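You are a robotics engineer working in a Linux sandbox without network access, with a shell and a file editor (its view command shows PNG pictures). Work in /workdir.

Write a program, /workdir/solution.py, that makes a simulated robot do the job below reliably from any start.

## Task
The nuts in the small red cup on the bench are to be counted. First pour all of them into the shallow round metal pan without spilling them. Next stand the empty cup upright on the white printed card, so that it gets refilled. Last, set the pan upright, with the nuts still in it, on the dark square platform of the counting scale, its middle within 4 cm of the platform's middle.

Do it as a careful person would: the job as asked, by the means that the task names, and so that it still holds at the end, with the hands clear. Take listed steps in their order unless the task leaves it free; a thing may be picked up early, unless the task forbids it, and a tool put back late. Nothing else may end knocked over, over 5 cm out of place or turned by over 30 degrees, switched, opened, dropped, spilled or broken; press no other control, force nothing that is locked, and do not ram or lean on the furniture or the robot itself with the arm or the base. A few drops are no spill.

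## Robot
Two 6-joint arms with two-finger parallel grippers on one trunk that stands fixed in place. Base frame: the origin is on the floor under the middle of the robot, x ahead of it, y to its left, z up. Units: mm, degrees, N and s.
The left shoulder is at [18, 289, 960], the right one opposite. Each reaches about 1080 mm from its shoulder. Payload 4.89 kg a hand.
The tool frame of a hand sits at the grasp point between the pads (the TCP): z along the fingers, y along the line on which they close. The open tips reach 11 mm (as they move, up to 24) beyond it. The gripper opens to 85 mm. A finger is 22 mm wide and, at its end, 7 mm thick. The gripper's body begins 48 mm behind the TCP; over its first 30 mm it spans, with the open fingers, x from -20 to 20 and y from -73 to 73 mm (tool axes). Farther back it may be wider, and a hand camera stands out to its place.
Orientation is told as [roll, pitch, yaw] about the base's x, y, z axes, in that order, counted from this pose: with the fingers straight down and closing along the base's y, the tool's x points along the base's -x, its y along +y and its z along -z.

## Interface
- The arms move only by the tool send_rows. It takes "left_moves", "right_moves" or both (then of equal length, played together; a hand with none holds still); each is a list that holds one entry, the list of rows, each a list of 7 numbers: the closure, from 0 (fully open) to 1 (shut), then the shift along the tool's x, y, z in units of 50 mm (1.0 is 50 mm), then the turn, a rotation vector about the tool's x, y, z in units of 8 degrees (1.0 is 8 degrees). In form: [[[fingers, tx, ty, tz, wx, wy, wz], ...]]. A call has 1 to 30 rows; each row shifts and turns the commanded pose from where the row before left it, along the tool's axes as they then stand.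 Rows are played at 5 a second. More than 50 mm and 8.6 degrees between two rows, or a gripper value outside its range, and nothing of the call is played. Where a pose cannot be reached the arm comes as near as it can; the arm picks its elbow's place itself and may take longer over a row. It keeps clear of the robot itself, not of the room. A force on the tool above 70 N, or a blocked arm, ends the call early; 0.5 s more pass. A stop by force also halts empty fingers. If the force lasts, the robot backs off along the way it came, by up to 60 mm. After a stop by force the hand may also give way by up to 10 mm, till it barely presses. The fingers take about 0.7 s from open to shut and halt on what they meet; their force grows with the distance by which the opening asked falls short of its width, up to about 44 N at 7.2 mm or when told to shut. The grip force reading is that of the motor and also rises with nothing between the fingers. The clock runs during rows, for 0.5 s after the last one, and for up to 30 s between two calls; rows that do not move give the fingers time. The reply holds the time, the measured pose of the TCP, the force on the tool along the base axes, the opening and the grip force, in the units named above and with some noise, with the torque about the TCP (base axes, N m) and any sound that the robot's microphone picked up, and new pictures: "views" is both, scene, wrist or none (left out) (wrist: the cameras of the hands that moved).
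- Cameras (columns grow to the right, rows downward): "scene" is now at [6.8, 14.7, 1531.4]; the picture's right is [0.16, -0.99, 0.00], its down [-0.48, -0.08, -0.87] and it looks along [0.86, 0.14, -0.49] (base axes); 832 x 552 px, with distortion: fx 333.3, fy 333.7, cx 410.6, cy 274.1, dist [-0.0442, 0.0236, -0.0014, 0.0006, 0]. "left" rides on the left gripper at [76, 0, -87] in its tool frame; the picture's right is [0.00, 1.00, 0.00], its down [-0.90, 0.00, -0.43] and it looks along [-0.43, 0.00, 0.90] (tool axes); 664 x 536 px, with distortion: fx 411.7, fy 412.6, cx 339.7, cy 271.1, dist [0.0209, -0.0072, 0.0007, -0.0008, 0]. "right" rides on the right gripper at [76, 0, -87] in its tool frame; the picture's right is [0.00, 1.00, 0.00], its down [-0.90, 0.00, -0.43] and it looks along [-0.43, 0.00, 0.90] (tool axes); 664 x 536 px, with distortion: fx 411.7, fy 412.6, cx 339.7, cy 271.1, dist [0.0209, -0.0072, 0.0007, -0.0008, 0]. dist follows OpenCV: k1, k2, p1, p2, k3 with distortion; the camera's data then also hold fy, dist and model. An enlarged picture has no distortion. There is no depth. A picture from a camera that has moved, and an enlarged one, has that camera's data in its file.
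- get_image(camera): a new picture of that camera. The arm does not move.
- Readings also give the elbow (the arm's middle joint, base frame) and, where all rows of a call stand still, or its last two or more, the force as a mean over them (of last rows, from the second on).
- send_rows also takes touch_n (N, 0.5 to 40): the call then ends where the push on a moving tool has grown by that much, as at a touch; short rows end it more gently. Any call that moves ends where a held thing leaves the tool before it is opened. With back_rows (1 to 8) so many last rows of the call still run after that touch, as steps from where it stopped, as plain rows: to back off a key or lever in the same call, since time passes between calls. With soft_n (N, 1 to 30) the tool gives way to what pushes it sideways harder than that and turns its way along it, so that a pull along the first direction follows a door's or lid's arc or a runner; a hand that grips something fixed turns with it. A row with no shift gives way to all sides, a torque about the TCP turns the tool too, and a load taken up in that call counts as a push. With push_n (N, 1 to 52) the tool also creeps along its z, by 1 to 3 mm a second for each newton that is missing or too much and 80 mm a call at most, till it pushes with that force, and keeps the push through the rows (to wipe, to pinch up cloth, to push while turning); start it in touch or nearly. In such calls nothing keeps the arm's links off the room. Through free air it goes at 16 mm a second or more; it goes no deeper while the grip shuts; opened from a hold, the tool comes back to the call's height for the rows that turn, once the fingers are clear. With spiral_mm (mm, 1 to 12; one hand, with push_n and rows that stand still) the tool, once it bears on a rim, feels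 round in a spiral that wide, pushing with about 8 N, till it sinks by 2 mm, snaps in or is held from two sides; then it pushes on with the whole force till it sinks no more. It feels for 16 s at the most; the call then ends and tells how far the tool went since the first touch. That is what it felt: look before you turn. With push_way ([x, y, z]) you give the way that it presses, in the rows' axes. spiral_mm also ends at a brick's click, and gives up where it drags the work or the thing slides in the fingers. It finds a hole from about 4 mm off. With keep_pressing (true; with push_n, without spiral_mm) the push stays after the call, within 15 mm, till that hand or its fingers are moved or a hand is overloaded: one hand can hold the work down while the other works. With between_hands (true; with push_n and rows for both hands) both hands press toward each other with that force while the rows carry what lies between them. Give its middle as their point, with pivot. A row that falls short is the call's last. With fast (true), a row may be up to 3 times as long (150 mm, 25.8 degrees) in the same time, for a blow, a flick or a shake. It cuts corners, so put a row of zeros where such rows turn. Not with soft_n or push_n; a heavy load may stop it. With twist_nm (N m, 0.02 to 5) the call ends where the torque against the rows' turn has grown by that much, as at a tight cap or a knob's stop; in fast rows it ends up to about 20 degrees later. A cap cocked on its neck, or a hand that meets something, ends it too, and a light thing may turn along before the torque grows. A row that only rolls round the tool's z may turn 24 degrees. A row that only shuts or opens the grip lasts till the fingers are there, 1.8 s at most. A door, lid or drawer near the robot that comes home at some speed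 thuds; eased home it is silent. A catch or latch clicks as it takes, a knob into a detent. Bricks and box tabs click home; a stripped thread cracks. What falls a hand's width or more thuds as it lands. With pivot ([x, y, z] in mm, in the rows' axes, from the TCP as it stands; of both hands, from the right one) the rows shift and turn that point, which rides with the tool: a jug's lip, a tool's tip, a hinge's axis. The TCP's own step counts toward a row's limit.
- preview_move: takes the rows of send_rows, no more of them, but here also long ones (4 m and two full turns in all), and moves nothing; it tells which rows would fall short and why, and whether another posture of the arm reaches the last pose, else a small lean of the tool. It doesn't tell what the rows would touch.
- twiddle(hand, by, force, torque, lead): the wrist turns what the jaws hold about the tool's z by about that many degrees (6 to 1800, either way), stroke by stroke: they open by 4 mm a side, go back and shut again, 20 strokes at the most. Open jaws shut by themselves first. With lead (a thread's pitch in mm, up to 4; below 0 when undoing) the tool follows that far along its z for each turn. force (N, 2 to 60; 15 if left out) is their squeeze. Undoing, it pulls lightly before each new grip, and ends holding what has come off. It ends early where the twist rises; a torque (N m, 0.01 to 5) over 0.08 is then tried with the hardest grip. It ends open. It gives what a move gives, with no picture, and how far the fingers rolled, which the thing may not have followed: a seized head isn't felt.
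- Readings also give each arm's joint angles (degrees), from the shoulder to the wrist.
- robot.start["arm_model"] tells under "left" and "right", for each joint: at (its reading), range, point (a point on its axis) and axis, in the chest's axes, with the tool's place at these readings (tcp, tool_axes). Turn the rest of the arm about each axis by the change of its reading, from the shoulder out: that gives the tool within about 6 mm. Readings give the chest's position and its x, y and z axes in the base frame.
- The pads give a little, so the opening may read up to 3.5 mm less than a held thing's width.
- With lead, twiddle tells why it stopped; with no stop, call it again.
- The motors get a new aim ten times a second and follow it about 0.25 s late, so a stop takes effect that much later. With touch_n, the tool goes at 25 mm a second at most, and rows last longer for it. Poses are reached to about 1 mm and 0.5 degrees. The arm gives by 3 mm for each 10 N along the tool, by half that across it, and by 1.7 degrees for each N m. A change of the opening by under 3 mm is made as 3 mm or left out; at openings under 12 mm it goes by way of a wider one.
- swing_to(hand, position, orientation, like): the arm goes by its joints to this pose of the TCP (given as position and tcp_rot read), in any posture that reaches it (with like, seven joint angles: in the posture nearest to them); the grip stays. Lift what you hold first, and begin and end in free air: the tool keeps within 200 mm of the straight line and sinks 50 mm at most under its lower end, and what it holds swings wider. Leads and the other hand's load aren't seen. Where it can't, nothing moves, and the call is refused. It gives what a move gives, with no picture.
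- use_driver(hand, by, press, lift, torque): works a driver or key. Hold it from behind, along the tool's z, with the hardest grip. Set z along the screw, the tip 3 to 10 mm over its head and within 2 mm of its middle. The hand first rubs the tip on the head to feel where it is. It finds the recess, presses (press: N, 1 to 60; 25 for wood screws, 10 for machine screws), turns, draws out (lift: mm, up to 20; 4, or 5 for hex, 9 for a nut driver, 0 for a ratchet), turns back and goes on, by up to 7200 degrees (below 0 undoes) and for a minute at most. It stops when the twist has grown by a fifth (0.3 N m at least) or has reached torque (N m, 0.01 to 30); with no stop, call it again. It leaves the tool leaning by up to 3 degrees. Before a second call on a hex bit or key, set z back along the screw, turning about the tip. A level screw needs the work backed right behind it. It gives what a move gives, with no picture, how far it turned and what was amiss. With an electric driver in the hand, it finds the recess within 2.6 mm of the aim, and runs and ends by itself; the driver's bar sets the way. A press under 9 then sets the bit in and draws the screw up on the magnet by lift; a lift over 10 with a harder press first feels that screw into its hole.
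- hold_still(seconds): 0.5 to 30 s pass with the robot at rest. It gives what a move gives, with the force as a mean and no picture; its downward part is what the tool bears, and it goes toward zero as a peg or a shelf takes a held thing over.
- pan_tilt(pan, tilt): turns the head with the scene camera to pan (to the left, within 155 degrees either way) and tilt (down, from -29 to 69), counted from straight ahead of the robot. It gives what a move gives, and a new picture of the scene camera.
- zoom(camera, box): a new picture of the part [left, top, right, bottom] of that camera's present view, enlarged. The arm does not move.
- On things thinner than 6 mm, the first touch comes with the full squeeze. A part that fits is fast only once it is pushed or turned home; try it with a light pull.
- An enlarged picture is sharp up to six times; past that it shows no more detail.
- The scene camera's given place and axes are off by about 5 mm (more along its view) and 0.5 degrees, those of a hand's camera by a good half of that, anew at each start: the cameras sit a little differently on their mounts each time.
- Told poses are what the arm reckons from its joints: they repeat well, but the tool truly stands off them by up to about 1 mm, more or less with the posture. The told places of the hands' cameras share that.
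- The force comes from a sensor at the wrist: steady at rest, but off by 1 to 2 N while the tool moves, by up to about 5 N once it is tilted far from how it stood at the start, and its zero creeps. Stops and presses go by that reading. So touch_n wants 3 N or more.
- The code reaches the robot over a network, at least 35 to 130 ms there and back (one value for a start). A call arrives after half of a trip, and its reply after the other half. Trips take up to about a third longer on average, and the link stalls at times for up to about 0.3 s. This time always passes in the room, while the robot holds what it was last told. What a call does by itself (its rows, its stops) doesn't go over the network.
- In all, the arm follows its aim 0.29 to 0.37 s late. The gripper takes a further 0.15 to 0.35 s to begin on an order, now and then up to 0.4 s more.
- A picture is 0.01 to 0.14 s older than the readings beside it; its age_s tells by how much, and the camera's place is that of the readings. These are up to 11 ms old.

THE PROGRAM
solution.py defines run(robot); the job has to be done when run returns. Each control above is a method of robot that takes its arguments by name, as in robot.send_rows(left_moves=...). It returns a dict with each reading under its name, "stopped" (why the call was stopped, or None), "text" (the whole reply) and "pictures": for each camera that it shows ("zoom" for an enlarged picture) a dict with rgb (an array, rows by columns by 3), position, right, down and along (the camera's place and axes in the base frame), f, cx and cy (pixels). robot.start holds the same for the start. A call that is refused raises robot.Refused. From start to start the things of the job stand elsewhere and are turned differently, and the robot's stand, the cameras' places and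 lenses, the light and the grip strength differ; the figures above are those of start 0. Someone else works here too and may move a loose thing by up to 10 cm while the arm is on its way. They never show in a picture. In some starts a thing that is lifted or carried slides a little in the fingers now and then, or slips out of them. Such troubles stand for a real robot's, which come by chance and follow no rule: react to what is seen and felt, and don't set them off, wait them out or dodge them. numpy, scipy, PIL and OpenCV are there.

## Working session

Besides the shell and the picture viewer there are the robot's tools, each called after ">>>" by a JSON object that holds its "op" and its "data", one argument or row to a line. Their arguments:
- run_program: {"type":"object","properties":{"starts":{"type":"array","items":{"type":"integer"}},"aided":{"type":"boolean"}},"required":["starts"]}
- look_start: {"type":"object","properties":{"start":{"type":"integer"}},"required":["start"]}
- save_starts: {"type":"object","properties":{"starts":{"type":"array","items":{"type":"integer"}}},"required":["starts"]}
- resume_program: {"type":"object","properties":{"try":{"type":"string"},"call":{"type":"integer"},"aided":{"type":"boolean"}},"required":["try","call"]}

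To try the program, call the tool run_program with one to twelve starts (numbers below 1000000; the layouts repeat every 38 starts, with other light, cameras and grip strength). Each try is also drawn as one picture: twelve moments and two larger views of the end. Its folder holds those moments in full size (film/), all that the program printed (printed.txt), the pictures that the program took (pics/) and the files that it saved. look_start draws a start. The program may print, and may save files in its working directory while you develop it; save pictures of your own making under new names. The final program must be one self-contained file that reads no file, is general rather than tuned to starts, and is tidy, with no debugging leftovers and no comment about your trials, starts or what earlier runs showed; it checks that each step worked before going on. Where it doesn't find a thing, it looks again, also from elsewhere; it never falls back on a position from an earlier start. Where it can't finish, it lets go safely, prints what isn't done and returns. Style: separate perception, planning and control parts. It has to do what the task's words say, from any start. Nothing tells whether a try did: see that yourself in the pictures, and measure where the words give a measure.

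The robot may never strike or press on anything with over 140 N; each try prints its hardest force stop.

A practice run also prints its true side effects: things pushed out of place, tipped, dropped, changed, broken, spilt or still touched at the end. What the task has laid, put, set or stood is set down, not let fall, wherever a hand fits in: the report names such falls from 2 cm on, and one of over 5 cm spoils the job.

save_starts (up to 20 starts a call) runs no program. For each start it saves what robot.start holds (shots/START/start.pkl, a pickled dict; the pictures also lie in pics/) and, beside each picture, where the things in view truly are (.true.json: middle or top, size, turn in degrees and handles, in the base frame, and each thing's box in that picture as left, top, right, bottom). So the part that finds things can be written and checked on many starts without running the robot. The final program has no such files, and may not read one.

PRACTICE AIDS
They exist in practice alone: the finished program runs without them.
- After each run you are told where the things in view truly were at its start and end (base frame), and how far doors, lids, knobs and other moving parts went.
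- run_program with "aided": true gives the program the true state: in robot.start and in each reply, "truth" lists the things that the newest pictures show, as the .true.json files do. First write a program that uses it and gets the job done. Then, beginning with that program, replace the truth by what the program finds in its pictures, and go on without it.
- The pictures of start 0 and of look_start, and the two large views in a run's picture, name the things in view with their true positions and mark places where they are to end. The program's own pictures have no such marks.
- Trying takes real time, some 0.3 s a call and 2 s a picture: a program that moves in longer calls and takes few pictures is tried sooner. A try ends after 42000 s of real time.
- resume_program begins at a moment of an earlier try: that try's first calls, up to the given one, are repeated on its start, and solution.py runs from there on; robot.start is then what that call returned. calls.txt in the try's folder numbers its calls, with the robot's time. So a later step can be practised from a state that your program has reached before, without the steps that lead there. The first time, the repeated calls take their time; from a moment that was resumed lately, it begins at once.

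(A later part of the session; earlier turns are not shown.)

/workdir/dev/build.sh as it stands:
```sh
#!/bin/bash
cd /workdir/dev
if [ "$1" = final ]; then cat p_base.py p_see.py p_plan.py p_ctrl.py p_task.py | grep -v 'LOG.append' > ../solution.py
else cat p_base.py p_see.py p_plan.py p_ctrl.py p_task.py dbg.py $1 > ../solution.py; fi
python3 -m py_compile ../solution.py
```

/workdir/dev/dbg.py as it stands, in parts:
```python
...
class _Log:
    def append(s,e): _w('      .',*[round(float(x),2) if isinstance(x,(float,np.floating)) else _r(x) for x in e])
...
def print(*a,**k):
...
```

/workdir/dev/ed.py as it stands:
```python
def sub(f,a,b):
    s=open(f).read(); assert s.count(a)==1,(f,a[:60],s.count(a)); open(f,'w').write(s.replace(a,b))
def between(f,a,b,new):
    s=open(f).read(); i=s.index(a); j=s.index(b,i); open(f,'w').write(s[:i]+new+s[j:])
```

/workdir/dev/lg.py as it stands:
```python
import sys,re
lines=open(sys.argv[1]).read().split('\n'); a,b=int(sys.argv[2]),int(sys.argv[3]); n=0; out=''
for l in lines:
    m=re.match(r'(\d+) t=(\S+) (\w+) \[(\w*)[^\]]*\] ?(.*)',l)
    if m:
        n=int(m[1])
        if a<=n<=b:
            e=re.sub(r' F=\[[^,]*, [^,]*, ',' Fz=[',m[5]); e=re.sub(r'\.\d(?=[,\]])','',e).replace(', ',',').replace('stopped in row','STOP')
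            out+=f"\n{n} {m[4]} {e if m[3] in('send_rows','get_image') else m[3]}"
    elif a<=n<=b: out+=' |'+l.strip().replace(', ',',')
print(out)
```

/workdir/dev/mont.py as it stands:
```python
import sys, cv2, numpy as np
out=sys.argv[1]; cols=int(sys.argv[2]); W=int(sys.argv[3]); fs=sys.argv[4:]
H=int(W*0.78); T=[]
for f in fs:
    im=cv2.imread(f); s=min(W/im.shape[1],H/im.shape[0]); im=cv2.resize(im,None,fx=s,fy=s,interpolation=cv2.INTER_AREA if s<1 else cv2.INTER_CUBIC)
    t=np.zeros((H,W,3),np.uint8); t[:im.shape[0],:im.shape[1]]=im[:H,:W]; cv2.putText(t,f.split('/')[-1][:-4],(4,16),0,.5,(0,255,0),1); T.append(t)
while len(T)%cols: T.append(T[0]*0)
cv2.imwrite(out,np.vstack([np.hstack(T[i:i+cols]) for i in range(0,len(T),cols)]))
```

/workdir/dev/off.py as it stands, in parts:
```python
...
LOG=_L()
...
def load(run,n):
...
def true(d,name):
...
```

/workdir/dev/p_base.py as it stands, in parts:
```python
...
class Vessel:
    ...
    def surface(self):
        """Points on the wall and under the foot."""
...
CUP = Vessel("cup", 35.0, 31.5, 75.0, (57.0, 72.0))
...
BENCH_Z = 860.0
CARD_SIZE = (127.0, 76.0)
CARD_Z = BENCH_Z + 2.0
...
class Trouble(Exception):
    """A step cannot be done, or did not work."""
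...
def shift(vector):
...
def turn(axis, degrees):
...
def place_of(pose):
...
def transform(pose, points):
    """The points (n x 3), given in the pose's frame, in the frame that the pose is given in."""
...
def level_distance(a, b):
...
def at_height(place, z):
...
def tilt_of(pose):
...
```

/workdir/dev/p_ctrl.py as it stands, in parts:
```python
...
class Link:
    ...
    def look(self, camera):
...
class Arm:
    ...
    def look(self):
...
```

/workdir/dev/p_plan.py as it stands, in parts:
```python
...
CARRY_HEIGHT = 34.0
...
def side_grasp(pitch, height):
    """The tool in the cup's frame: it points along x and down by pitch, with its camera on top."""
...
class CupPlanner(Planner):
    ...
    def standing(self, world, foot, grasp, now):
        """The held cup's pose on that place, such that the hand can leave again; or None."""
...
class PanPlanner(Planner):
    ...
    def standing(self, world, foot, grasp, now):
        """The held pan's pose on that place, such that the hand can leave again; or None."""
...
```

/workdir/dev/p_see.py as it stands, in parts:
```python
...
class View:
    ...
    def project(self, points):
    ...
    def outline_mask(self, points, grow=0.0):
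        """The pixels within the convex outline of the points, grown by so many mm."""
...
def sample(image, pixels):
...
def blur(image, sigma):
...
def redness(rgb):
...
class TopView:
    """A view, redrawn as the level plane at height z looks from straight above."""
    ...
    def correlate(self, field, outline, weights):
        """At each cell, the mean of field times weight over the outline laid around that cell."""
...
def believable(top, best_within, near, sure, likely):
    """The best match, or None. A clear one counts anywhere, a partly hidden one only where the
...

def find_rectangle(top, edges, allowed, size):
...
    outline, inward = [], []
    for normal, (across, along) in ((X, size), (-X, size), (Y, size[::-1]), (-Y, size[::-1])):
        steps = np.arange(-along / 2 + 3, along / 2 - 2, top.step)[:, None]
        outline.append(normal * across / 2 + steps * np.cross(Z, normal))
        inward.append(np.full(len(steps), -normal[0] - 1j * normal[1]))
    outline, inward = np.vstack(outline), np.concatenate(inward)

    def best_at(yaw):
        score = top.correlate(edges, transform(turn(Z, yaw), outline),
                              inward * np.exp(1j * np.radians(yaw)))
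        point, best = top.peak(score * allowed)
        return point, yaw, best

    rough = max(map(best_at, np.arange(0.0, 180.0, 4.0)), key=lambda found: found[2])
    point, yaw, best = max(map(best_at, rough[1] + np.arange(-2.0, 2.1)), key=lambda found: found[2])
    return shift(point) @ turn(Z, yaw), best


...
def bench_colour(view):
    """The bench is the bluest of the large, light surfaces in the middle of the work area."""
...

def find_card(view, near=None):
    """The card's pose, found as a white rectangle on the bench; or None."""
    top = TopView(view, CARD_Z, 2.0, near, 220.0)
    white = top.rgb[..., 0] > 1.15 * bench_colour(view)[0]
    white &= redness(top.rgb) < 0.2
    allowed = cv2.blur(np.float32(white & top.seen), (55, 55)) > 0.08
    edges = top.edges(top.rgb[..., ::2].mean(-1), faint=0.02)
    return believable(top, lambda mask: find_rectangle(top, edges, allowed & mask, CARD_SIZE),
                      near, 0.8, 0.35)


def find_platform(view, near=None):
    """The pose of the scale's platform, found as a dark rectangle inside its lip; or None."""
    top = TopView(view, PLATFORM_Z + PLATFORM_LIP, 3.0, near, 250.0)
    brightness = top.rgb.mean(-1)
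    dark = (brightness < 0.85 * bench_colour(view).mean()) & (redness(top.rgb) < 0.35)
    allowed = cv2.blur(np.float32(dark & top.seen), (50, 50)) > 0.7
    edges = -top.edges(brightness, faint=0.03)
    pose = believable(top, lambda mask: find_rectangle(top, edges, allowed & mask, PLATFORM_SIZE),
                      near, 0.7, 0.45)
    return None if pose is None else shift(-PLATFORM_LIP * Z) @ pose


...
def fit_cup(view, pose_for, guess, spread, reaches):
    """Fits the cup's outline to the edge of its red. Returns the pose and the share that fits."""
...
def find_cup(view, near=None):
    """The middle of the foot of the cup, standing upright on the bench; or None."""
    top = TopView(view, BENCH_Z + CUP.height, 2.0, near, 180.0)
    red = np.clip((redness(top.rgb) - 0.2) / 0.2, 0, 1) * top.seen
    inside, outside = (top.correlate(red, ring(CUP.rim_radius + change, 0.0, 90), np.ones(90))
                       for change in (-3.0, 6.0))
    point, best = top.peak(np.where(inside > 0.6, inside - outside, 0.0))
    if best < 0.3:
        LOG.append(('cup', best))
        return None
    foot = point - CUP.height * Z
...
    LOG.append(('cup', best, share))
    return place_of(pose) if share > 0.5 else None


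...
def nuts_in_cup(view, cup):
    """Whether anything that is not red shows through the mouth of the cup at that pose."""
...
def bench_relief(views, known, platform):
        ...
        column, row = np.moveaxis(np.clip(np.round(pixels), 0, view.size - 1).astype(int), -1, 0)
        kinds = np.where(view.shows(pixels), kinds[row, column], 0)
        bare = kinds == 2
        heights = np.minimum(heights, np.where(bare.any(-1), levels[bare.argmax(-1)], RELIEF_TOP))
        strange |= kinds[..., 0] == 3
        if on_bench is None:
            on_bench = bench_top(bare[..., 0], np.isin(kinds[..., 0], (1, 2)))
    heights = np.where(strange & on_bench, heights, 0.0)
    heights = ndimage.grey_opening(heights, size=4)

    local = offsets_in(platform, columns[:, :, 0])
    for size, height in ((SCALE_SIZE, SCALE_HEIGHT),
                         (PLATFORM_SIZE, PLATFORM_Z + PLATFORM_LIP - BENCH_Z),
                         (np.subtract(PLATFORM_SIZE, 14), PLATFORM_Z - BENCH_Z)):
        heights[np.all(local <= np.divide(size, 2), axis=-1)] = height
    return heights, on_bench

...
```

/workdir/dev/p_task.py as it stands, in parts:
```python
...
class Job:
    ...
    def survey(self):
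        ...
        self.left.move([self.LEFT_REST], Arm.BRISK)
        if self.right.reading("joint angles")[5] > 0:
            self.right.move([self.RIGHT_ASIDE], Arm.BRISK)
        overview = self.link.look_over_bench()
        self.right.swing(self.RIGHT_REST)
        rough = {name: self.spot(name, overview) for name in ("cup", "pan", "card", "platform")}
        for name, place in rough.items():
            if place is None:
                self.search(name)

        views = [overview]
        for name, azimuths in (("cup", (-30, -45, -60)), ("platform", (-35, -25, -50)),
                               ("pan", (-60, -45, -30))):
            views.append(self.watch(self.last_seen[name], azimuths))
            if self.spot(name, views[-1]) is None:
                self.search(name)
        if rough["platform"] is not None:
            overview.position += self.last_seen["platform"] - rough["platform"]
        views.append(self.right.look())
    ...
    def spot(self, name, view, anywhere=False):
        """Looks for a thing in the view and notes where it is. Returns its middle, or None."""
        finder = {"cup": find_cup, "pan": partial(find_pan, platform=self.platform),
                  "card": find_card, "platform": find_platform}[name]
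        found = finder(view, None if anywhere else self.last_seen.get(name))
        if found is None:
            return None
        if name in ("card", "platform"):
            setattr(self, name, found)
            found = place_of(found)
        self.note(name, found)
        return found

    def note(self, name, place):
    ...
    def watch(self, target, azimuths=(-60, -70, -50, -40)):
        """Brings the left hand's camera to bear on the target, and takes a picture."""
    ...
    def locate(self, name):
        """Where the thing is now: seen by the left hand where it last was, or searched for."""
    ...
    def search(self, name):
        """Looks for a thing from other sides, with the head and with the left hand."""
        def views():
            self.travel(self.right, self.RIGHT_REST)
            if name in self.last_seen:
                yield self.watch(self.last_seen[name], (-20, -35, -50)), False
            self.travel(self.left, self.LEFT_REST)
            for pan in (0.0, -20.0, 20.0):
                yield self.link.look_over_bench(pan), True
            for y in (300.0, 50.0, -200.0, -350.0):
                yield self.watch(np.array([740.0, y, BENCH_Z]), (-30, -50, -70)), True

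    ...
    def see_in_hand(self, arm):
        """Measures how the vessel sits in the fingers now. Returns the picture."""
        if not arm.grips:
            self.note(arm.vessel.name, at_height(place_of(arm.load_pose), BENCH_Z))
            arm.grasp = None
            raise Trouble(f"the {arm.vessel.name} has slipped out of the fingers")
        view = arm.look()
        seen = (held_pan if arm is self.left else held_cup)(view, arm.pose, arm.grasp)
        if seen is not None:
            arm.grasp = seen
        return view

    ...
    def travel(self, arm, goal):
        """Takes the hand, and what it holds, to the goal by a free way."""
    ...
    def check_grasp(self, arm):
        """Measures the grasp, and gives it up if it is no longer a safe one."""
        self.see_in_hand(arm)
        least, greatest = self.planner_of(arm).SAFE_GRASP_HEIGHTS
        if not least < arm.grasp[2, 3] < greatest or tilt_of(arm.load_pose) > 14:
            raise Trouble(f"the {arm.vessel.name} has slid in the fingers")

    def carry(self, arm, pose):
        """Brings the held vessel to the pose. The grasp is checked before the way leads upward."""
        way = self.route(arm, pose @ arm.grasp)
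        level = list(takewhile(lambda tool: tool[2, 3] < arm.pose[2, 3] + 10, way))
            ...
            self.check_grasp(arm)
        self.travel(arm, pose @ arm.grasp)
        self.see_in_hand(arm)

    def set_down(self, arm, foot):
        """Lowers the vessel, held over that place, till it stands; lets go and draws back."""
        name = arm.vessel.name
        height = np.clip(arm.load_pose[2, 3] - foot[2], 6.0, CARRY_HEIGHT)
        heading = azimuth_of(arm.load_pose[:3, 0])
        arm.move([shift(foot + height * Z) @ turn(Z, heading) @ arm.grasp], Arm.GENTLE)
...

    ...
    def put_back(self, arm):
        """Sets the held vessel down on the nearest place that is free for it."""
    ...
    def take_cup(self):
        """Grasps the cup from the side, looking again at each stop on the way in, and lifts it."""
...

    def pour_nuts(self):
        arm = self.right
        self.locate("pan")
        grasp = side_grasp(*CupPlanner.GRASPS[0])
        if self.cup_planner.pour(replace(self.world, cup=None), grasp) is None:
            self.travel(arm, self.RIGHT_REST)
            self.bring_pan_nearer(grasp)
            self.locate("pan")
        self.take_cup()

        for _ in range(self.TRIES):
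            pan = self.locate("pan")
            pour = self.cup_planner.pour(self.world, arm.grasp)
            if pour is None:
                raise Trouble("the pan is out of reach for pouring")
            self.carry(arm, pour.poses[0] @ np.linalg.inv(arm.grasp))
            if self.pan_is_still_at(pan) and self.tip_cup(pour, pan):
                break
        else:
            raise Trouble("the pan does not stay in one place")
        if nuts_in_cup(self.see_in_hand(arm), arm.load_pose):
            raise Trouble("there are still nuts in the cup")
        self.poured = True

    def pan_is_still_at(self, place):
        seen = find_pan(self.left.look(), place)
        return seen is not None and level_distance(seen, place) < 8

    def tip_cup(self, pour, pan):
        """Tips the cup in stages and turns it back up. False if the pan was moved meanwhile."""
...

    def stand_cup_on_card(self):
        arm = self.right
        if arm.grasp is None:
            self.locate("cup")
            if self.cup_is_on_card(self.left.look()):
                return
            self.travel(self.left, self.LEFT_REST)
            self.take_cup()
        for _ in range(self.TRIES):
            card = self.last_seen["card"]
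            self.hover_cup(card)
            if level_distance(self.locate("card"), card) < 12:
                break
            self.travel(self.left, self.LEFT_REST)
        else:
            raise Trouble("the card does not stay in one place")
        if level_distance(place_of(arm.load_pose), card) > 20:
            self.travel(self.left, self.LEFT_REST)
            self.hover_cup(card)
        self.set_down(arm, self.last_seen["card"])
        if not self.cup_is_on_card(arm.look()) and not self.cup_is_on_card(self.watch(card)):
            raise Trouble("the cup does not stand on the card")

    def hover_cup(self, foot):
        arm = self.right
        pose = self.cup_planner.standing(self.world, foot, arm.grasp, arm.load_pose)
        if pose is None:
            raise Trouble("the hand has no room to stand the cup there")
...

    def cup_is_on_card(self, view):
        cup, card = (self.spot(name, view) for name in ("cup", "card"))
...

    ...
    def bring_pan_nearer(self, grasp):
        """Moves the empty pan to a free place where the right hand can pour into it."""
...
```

```bash
cd /workdir && python3 dev/lg.py runs/010_start12/log.txt 15 23 | cut -c1-165;  python3 dev/lg.py runs/010_start6/log.txt 18 18 | cut -c1-165; python3 dev/lg.py runs/010_start6/log.txt 26 26 | cut -c1-165; python3 dev/lg.py runs/010_start6/log.txt 33 42 | cut -c1-135; python3 dev/lg.py runs/010_start6/log.txt 95 100 | cut -c1-235; python3 dev/mont.py dev/m.png 4 400 runs/010_start12/v018.jpg runs/010_start6/v018.jpg runs/010_start6/v026.jpg runs/010_start4/v018.jpg; python3 - <<'EOF'
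import pickle,numpy as np,cv2
T=[]
for s in (12,6,4,9):
    r=pickle.load(open(f'/workdir/runs/010_start{s}/relief.pkl','rb')); h,ob=r['out']
    im=cv2.applyColorMap(np.uint8(np.clip(h*1.27,0,255)),cv2.COLORMAP_JET); im[(h==0)]=(90,90,90); im[~ob]//=3
    for k in r['known'][0][:2]:
        for p in k: im[int((p[0]-440)/5),int((p[1]+640)/5)]=255
    T.append(cv2.resize(im[::-1,::-1],(800,412),interpolation=cv2.INTER_NEAREST))
m=cv2.imread('/workdir/dev/m.png'); cv2.imwrite('/workdir/dev/m.png',np.vstack([m,np.hstack(T[:2]),np.hstack(T[2:])]))
EOF
```

```text
15 travel right n=16 p=[660,156,990] w=85.2 Fz=[-0] 
16 approach right |. cup 0.79 0.56 |spot cup [771.7,147.2,860.0] err [3.7,-0.8]
17 approach right n=10 p=[727,151,927] w=85.2 Fz=[-0] 
18 approach right |. cup 0.87 0.44 |spot cup None
19 approach right n=9 p=[667,155,989] w=85.2 Fz=[-1] 
20 travel right n=16 p=[554,-442,1131] w=85.2 Fz=[0] 
21 travel left n=6 p=[583,214,1196] w=85.2 Fz=[0] 
22 watch left |. cup 0.79 0.84 |spot cup [762.1,146.3,860.0] err [-5.9,-1.7]
23 travel right n=16 p=[650,127,993] w=85.2 Fz=[-1]  |PRINT Trying to pour the nuts into the pan: the right hand did not get where it was sent.

18 approach right |. cup 0.88 0.5 |spot cup None

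26 approach right |. cup 0.88 0.48 |spot cup None

33 approach right |. cup 0.87 0.5 |spot cup None
34 approach right n=9 p=[601,75,980] w=85.1 Fz=[0] 
35 travel right n=14 p=[556,-441,1134] w=85.1 Fz=[0] 
36 watch left |. cup 0.75 0.94 |spot cup [695.6,141.3,860.0] err [3.6,0.3]
37 travel right n=14 p=[612,80,979] w=85.1 Fz=[0] 
38 approach right |. cup 0.85 0.79 |spot cup [686.9,135.0,860.0] err [-5.1,-6.0]
39 approach right n=8 p=[650,109,919] w=85.1 Fz=[0] 
40 approach right |. cup 0.87 0.52 |spot cup [686.5,135.2,860.0] err [-5.5,-5.8]
41 take_cup right n=5 p=[682,132,899] w=85.1 Fz=[0] 
42 take_cup right |. held 0.87

95 take_pan left n=11 p=[627,318,896] w=29.7 Fz=[-0] 
96 take_pan left n=1 p=[627,319,896] w=5.6 Fz=[0]  inhand=[-0,-67,23] tilt=0
97 lift left n=4 p=[626,319,929] w=11.2 Fz=[-4]  inhand=[-1,-64,34] tilt=10 |PRINT Trying to set the pan on the scale: the pan has slipped out of the fingers. |!! MOVED soil pan [679.0,276.0,906.0] -> [679.0,276.0,885.0] tilt 0
98 let_go left n=1 p=[627,318,931] w=30.0 Fz=[-0] 
99 let_go left n=8 p=[616,327,1005] w=30.0 Fz=[-0] 
100 travel left n=16 p=[581,448,1193] w=30.0 Fz=[-0] 
```

View /workdir/dev/m.png

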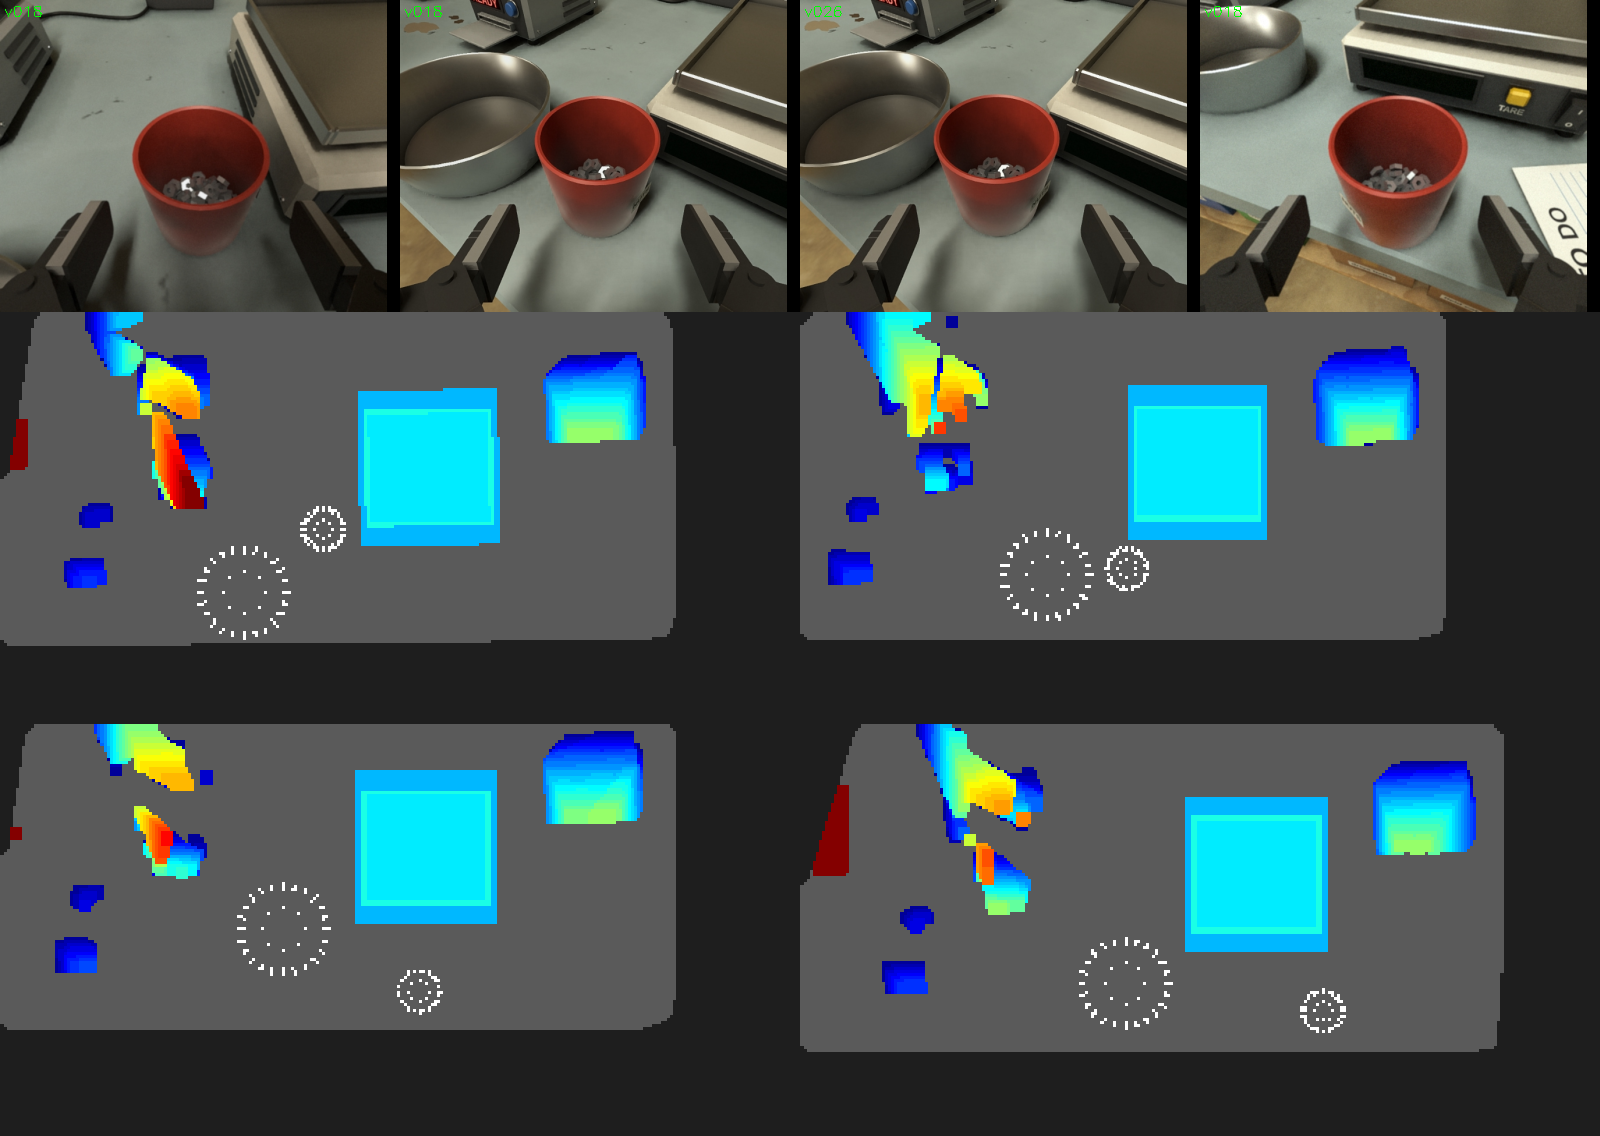

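```bash
cd /workdir && cat > dev/pans.py <<'EOF'
import sys,re,os
for d in sys.argv[1:]:
    out=[]
    for l in open(d+'/log.txt'):
        m=re.match(r'(\d+) t=\S+ send_rows \[(\w+).* left n=(\d+) .*w=(\S+) F=\[\S+ \S+ (\S+)\].*inhand=\[\S+ \S+ (\S+)\] tilt=(\d+)',l)
        if m: out.append((f'\n     {m[1]}' if m[2]=='take_pan' else '')+f" w{m[4]}/F{m[5]}/z{float(m[6]):.0f}/t{m[7]}" if m[2]!='set_down' else '')
    print(os.path.basename(d),''.join(out).replace('\n     ',' || ')[3:])
EOF
python3 dev/pans.py runs/009_* runs/010_*; python3 dev/mont.py dev/m.png 3 400 runs/010_start6/v09[3].jpg runs/010_start6/v10[19].jpg runs/010_start6/v11[01].jpg; ls runs/010_start6/*.jpg | tail -12 | xargs -n1 basename | tr '\n' ' '
```

```text
009_start0  21 w2.9/F0.2/z23/t0 w2.9/F-2.1/z45/t0 || 41 w5.2/F-0.4/z22/t0 w5.2/F-2.9/z22/t0 w5.2/F-2.7/z23/t0 w5.2/F-2.3/z24/t0 || 116 w4.8/F-0.3/z21/t0 w4.8/F-4.0/z22/t0 w3.2/F-3.3/z22/t1
009_start1  73 w5.6/F1.4/z22/t0 w5.6/F-2.5/z23/t1 w5.6/F-2.5/z23/t0
009_start2  74 w2.8/F-0.1/z22/t0 w2.8/F-3.8/z22/t0 w2.8/F-3.8/z21/t1
009_start3  84 w3.2/F1.1/z23/t0 w3.2/F-2.5/z23/t1 w3.2/F-3.2/z23/t0
010_start10  76 w4.1/F1.0/z22/t0 w4.1/F-2.8/z23/t1 w4.1/F-3.8/z23/t1
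010_start11  80 w4.0/F-0.5/z22/t0 w4.0/F-3.7/z22/t1 w4.0/F-4.1/z22/t0 w4.0/F-3.9/z22/t0
010_start12 
010_start13  71 w4.6/F0.9/z22/t0 w4.6/F-3.1/z22/t1 w4.6/F-3.0/z22/t1
010_start14  74 w4.7/F1.1/z22/t0 w4.7/F-3.1/z22/t0 w4.7/F-2.7/z22/t0 w4.7/F-3.1/z22/t2
010_start15  74 w4.4/F0.3/z21/t0 w4.4/F-2.9/z22/t1 w4.4/F-3.1/z22/t1 w4.4/F-2.9/z22/t0
010_start4  88 w5.5/F0.7/z22/t0 w5.5/F-3.2/z22/t1 w5.5/F-3.2/z23/t1
010_start5  75 w2.9/F0.5/z22/t0 w2.9/F-2.9/z22/t1 w2.9/F-2.7/z23/t0
010_start6  96 w5.6/F0.0/z23/t0 w11.2/F-4.9/z34/t10 || 109 w5.6/F0.6/z22/t0 w5.6/F-3.8/z23/t1 w5.6/F-3.0/z22/t1 w5.6/F-3.7/z23/t0
010_start7  73 w3.1/F1.6/z22/t0 w3.1/F-3.6/z22/t0 w3.1/F-3.3/z22/t1
010_start8  19 w3.6/F0.9/z22/t0 w3.6/F-2.2/z22/t1 w3.6/F-2.2/z22/t1 || 96 w2.8/F-0.1/z21/t0 w2.8/F-4.3/z22/t1 w2.8/F-4.6/z22/t1
010_start9  74 w5.7/F0.5/z22/t0 w5.7/F-3.4/z22/t1 w5.1/F-3.0/z24/t2
v085.jpg v088.jpg v090.jpg v093.jpg v101.jpg v103.jpg v106.jpg v111.jpg v113.jpg v115.jpg v118.jpg v122.jpg 
```

```bash
cd /workdir/dev && python3 - <<'EOF'
from ed import *
sub('p_see.py','''    foot = point - CUP.height * Z
    pose, share = fit_cup(view, lambda xy: shift([*xy, BENCH_Z]), foot[:2], (50, 50), (8, 4, 2))
''','''    pose, share = fit_cup(view, shift, point - CUP.height * Z, (50, 50, 1.5), (8, 4, 2))
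''')
sub('p_see.py','return place_of(pose) if share > 0.5 else None','return at_height(place_of(pose), BENCH_Z) if share > 0.45 else None')
sub('p_see.py','heights = ndimage.grey_opening(heights, size=4)','heights = ndimage.grey_closing(ndimage.grey_opening(heights, size=4), size=11)')
sub('p_see.py','''def find_rectangle(top, edges, allowed, size):
    """The rectangle of that size with the most edges rising inward: its pose and score."""
''','''def find_rectangle(top, edges, allowed, size, hidden=None):
    """The rectangle of that size with the most edges rising inward: its pose and score.

    Where the outline runs through hidden cells, it gets the benefit of the doubt.
    """
''')
sub('p_see.py','''        score = top.correlate(edges, transform(turn(Z, yaw), outline),
                              inward * np.exp(1j * np.radians(yaw)))
''','''        turned = transform(turn(Z, yaw), outline)
        score = top.correlate(edges, turned, inward * np.exp(1j * np.radians(yaw)))
        if hidden is not None:
            score += 0.7 * top.correlate(hidden, turned, np.ones(len(turned)))
''')
between('p_see.py','def find_card(','def find_platform(','''def find_card(view, near=None, cup=None):
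    """The card's pose, found as a white rectangle on the bench, also behind a cup; or None."""
    top = TopView(view, CARD_Z, 2.0, near, 220.0)
    white = top.rgb[..., 0] > 1.15 * bench_colour(view)[0]
    white &= redness(top.rgb) < 0.2
    allowed = cv2.blur(np.float32(white & top.seen), (55, 55)) > 0.08
    edges = top.edges(top.rgb[..., ::2].mean(-1), faint=0.02)
    hidden = None
    if cup is not None:
        covered = np.float32(view.outline_mask(cup + CUP.surface(), grow=2.0))
        hidden = sample(covered, view.project(top.points)) * top.seen
        edges *= 1 - hidden
    return believable(top, lambda mask: find_rectangle(top, edges, allowed & mask, CARD_SIZE, hidden),
                      near, 0.8, 0.35 if cup is None else 0.6)


''')
sub('p_task.py','''        finder = {"cup": find_cup, "pan": partial(find_pan, platform=self.platform),
                  "card": find_card, "platform": find_platform}[name]
''','''        finder = {"cup": find_cup,
                  "pan": partial(find_pan, platform=self.platform),
                  "card": partial(find_card, cup=self.world and self.world.cup),
                  "platform": find_platform}[name]
''')
sub('p_task.py','''        if not arm.grips:
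            self.note(''','''        if arm.width < arm.vessel.grip_widths[0]:
            self.note(''')
sub('p_task.py','''        if not least < arm.grasp[2, 3] < greatest or tilt_of(arm.load_pose) > 14:
''','''        if not (arm.grips and least < arm.grasp[2, 3] < greatest and tilt_of(arm.load_pose) < 14):
''')
sub('p_task.py','''                    self.search(name)
                return None''','''                    self.search(name)
                    self.travel(self.left, self.LEFT_REST)
                return None''')
sub('p_task.py','''        self.travel(arm, pose @ arm.grasp)
        self.see_in_hand(arm)
''','''        self.travel(arm, pose @ arm.grasp)
''')
between('p_task.py','    def pour_nuts(self):','    def pan_is_still_at','''    def pour_nuts(self):
        arm = self.right
        if arm.grasp is None:
            self.locate("pan")
            grasp = side_grasp(*CupPlanner.GRASPS[0])
            if self.cup_planner.pour(replace(self.world, cup=None), grasp) is None:
                self.travel(arm, self.RIGHT_REST)
                self.bring_pan_nearer(grasp)
                self.locate("pan")
            self.take_cup()

        for _ in range(self.TRIES):
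            pan = self.locate("pan")
            pour = self.cup_planner.pour(self.world, arm.grasp)
            if pour is None:
                raise Trouble("the pan is out of reach for pouring")
            self.carry(arm, pour.poses[0] @ np.linalg.inv(arm.grasp))
            if self.pan_is_still_at(pan):
                self.check_grasp(arm)
                if self.tip_cup(pour, pan):
                    break
        else:
            raise Trouble("the pan does not stay in one place")
        if nuts_in_cup(self.see_in_hand(arm), arm.load_pose):
            raise Trouble("there are still nuts in the cup")
        self.poured = True

''')
between('p_task.py','    def stand_cup_on_card(self):','    def cup_is_on_card','''    def stand_cup_on_card(self):
        arm = self.right
        if arm.grasp is None:
            self.travel(arm, self.RIGHT_REST)
            self.locate("cup")
            self.locate("card")
            if self.cup_is_on_card(self.left.look()):
                return
            self.travel(self.left, self.LEFT_REST)
            self.take_cup()
        for _ in range(self.TRIES):
            card = self.last_seen["card"]
            pose = self.cup_planner.standing(self.world, card, arm.grasp, arm.load_pose)
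            if pose is None:
                raise Trouble("the hand has no room to stand the cup on the card")
            self.carry(arm, shift(CARRY_HEIGHT * Z) @ pose)
            self.spot("card", self.watch(card))     # unless it shows elsewhere, it is under the hand
            if level_distance(self.last_seen["card"], card) < 15:
                break
            self.travel(self.left, self.LEFT_REST)
        else:
            raise Trouble("the card does not stay in one place")
        self.set_down(arm, card)
        if not self.cup_is_on_card(arm.look()) and not self.cup_is_on_card(self.watch(card)):
            raise Trouble("the cup does not stand on the card")

''')
sub('p_task.py','''        name = arm.vessel.name
        height = np.clip(''','''        name = arm.vessel.name
        self.see_in_hand(arm)
        height = np.clip(''')
sub('p_task.py','''        self.see_in_hand(arm)
        here = place_of(arm.load_pose)
''','''        self.see_in_hand(arm)
        here = place_of(arm.load_pose)
''')
sub('p_task.py','''        self.travel(self.right, self.RIGHT_REST)
        self.locate("pan")
        if not self.pan_is_on''','''        if self.left.grasp is not None:
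            self.put_back(self.left)
        self.travel(self.right, self.RIGHT_REST)
        self.locate("pan")
        if not self.pan_is_on''')
EOF
./build.sh; cat > /tmp/t.py <<'EOF'
exec(open('/workdir/dev/off.py').read())
import re
R={}
for f in sorted(glob.glob('/workdir/runs/0[01][09]_*/v*.pkl')):
    run=f.split('/')[-2]; n=int(f[-7:-4]); d=pickle.load(open(f,'rb')); w=d['where']
    if w.startswith('approach') and d['cam']=='right':
        v,d=load(run,n); LOG.clear(); p=find_cup(v,d['seen']['cup']); R.setdefault('cup',[]).append((LOG[-1][-1],np.nan if p is None else level_distance(p,true(d,'cup'))))
    if w.startswith('stand_cup') and d['cam']=='right':
        v,d=load(run,n); c=find_cup(v,d['seen']['cup']); LOG.clear(); p=find_card(v,d['seen']['card']+[60,0,0],c); R.setdefault('card',[]).append((LOG[0][-1],np.nan if p is None else level_distance(place_of(p),true(d,'card'))))
for k,v in R.items():
    v=np.array(v); print(k,len(v),'score',np.sort(v[:,0])[:12].round(2),'err',np.sort(v[:,1])[-8:].round(1))
EOF
python3 /tmp/t.py
```

```text
cup 49 score [0.71 0.74 0.74 0.74 0.76 0.76 0.79 0.79 0.79 0.79 0.81 0.81] err [ 5.4  5.6  5.9  6.1  6.1  6.4  9.2 10.2]
card 15 score [0.81 0.81 0.82 0.82 0.83 0.83 0.84 0.86 0.87 0.89 0.89 0.89] err [3.5 3.8 4.2 4.6 5.  5.  5.5 7.9]
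```

```bash
cd /workdir/dev && sed -i 's/score += 0.7 \* top.correlate(hidden/score += 0.8 * top.correlate(hidden/' p_see.py && ./build.sh && cat >> st.py <<'EOF'
EOF
```

```text
(no output)
```

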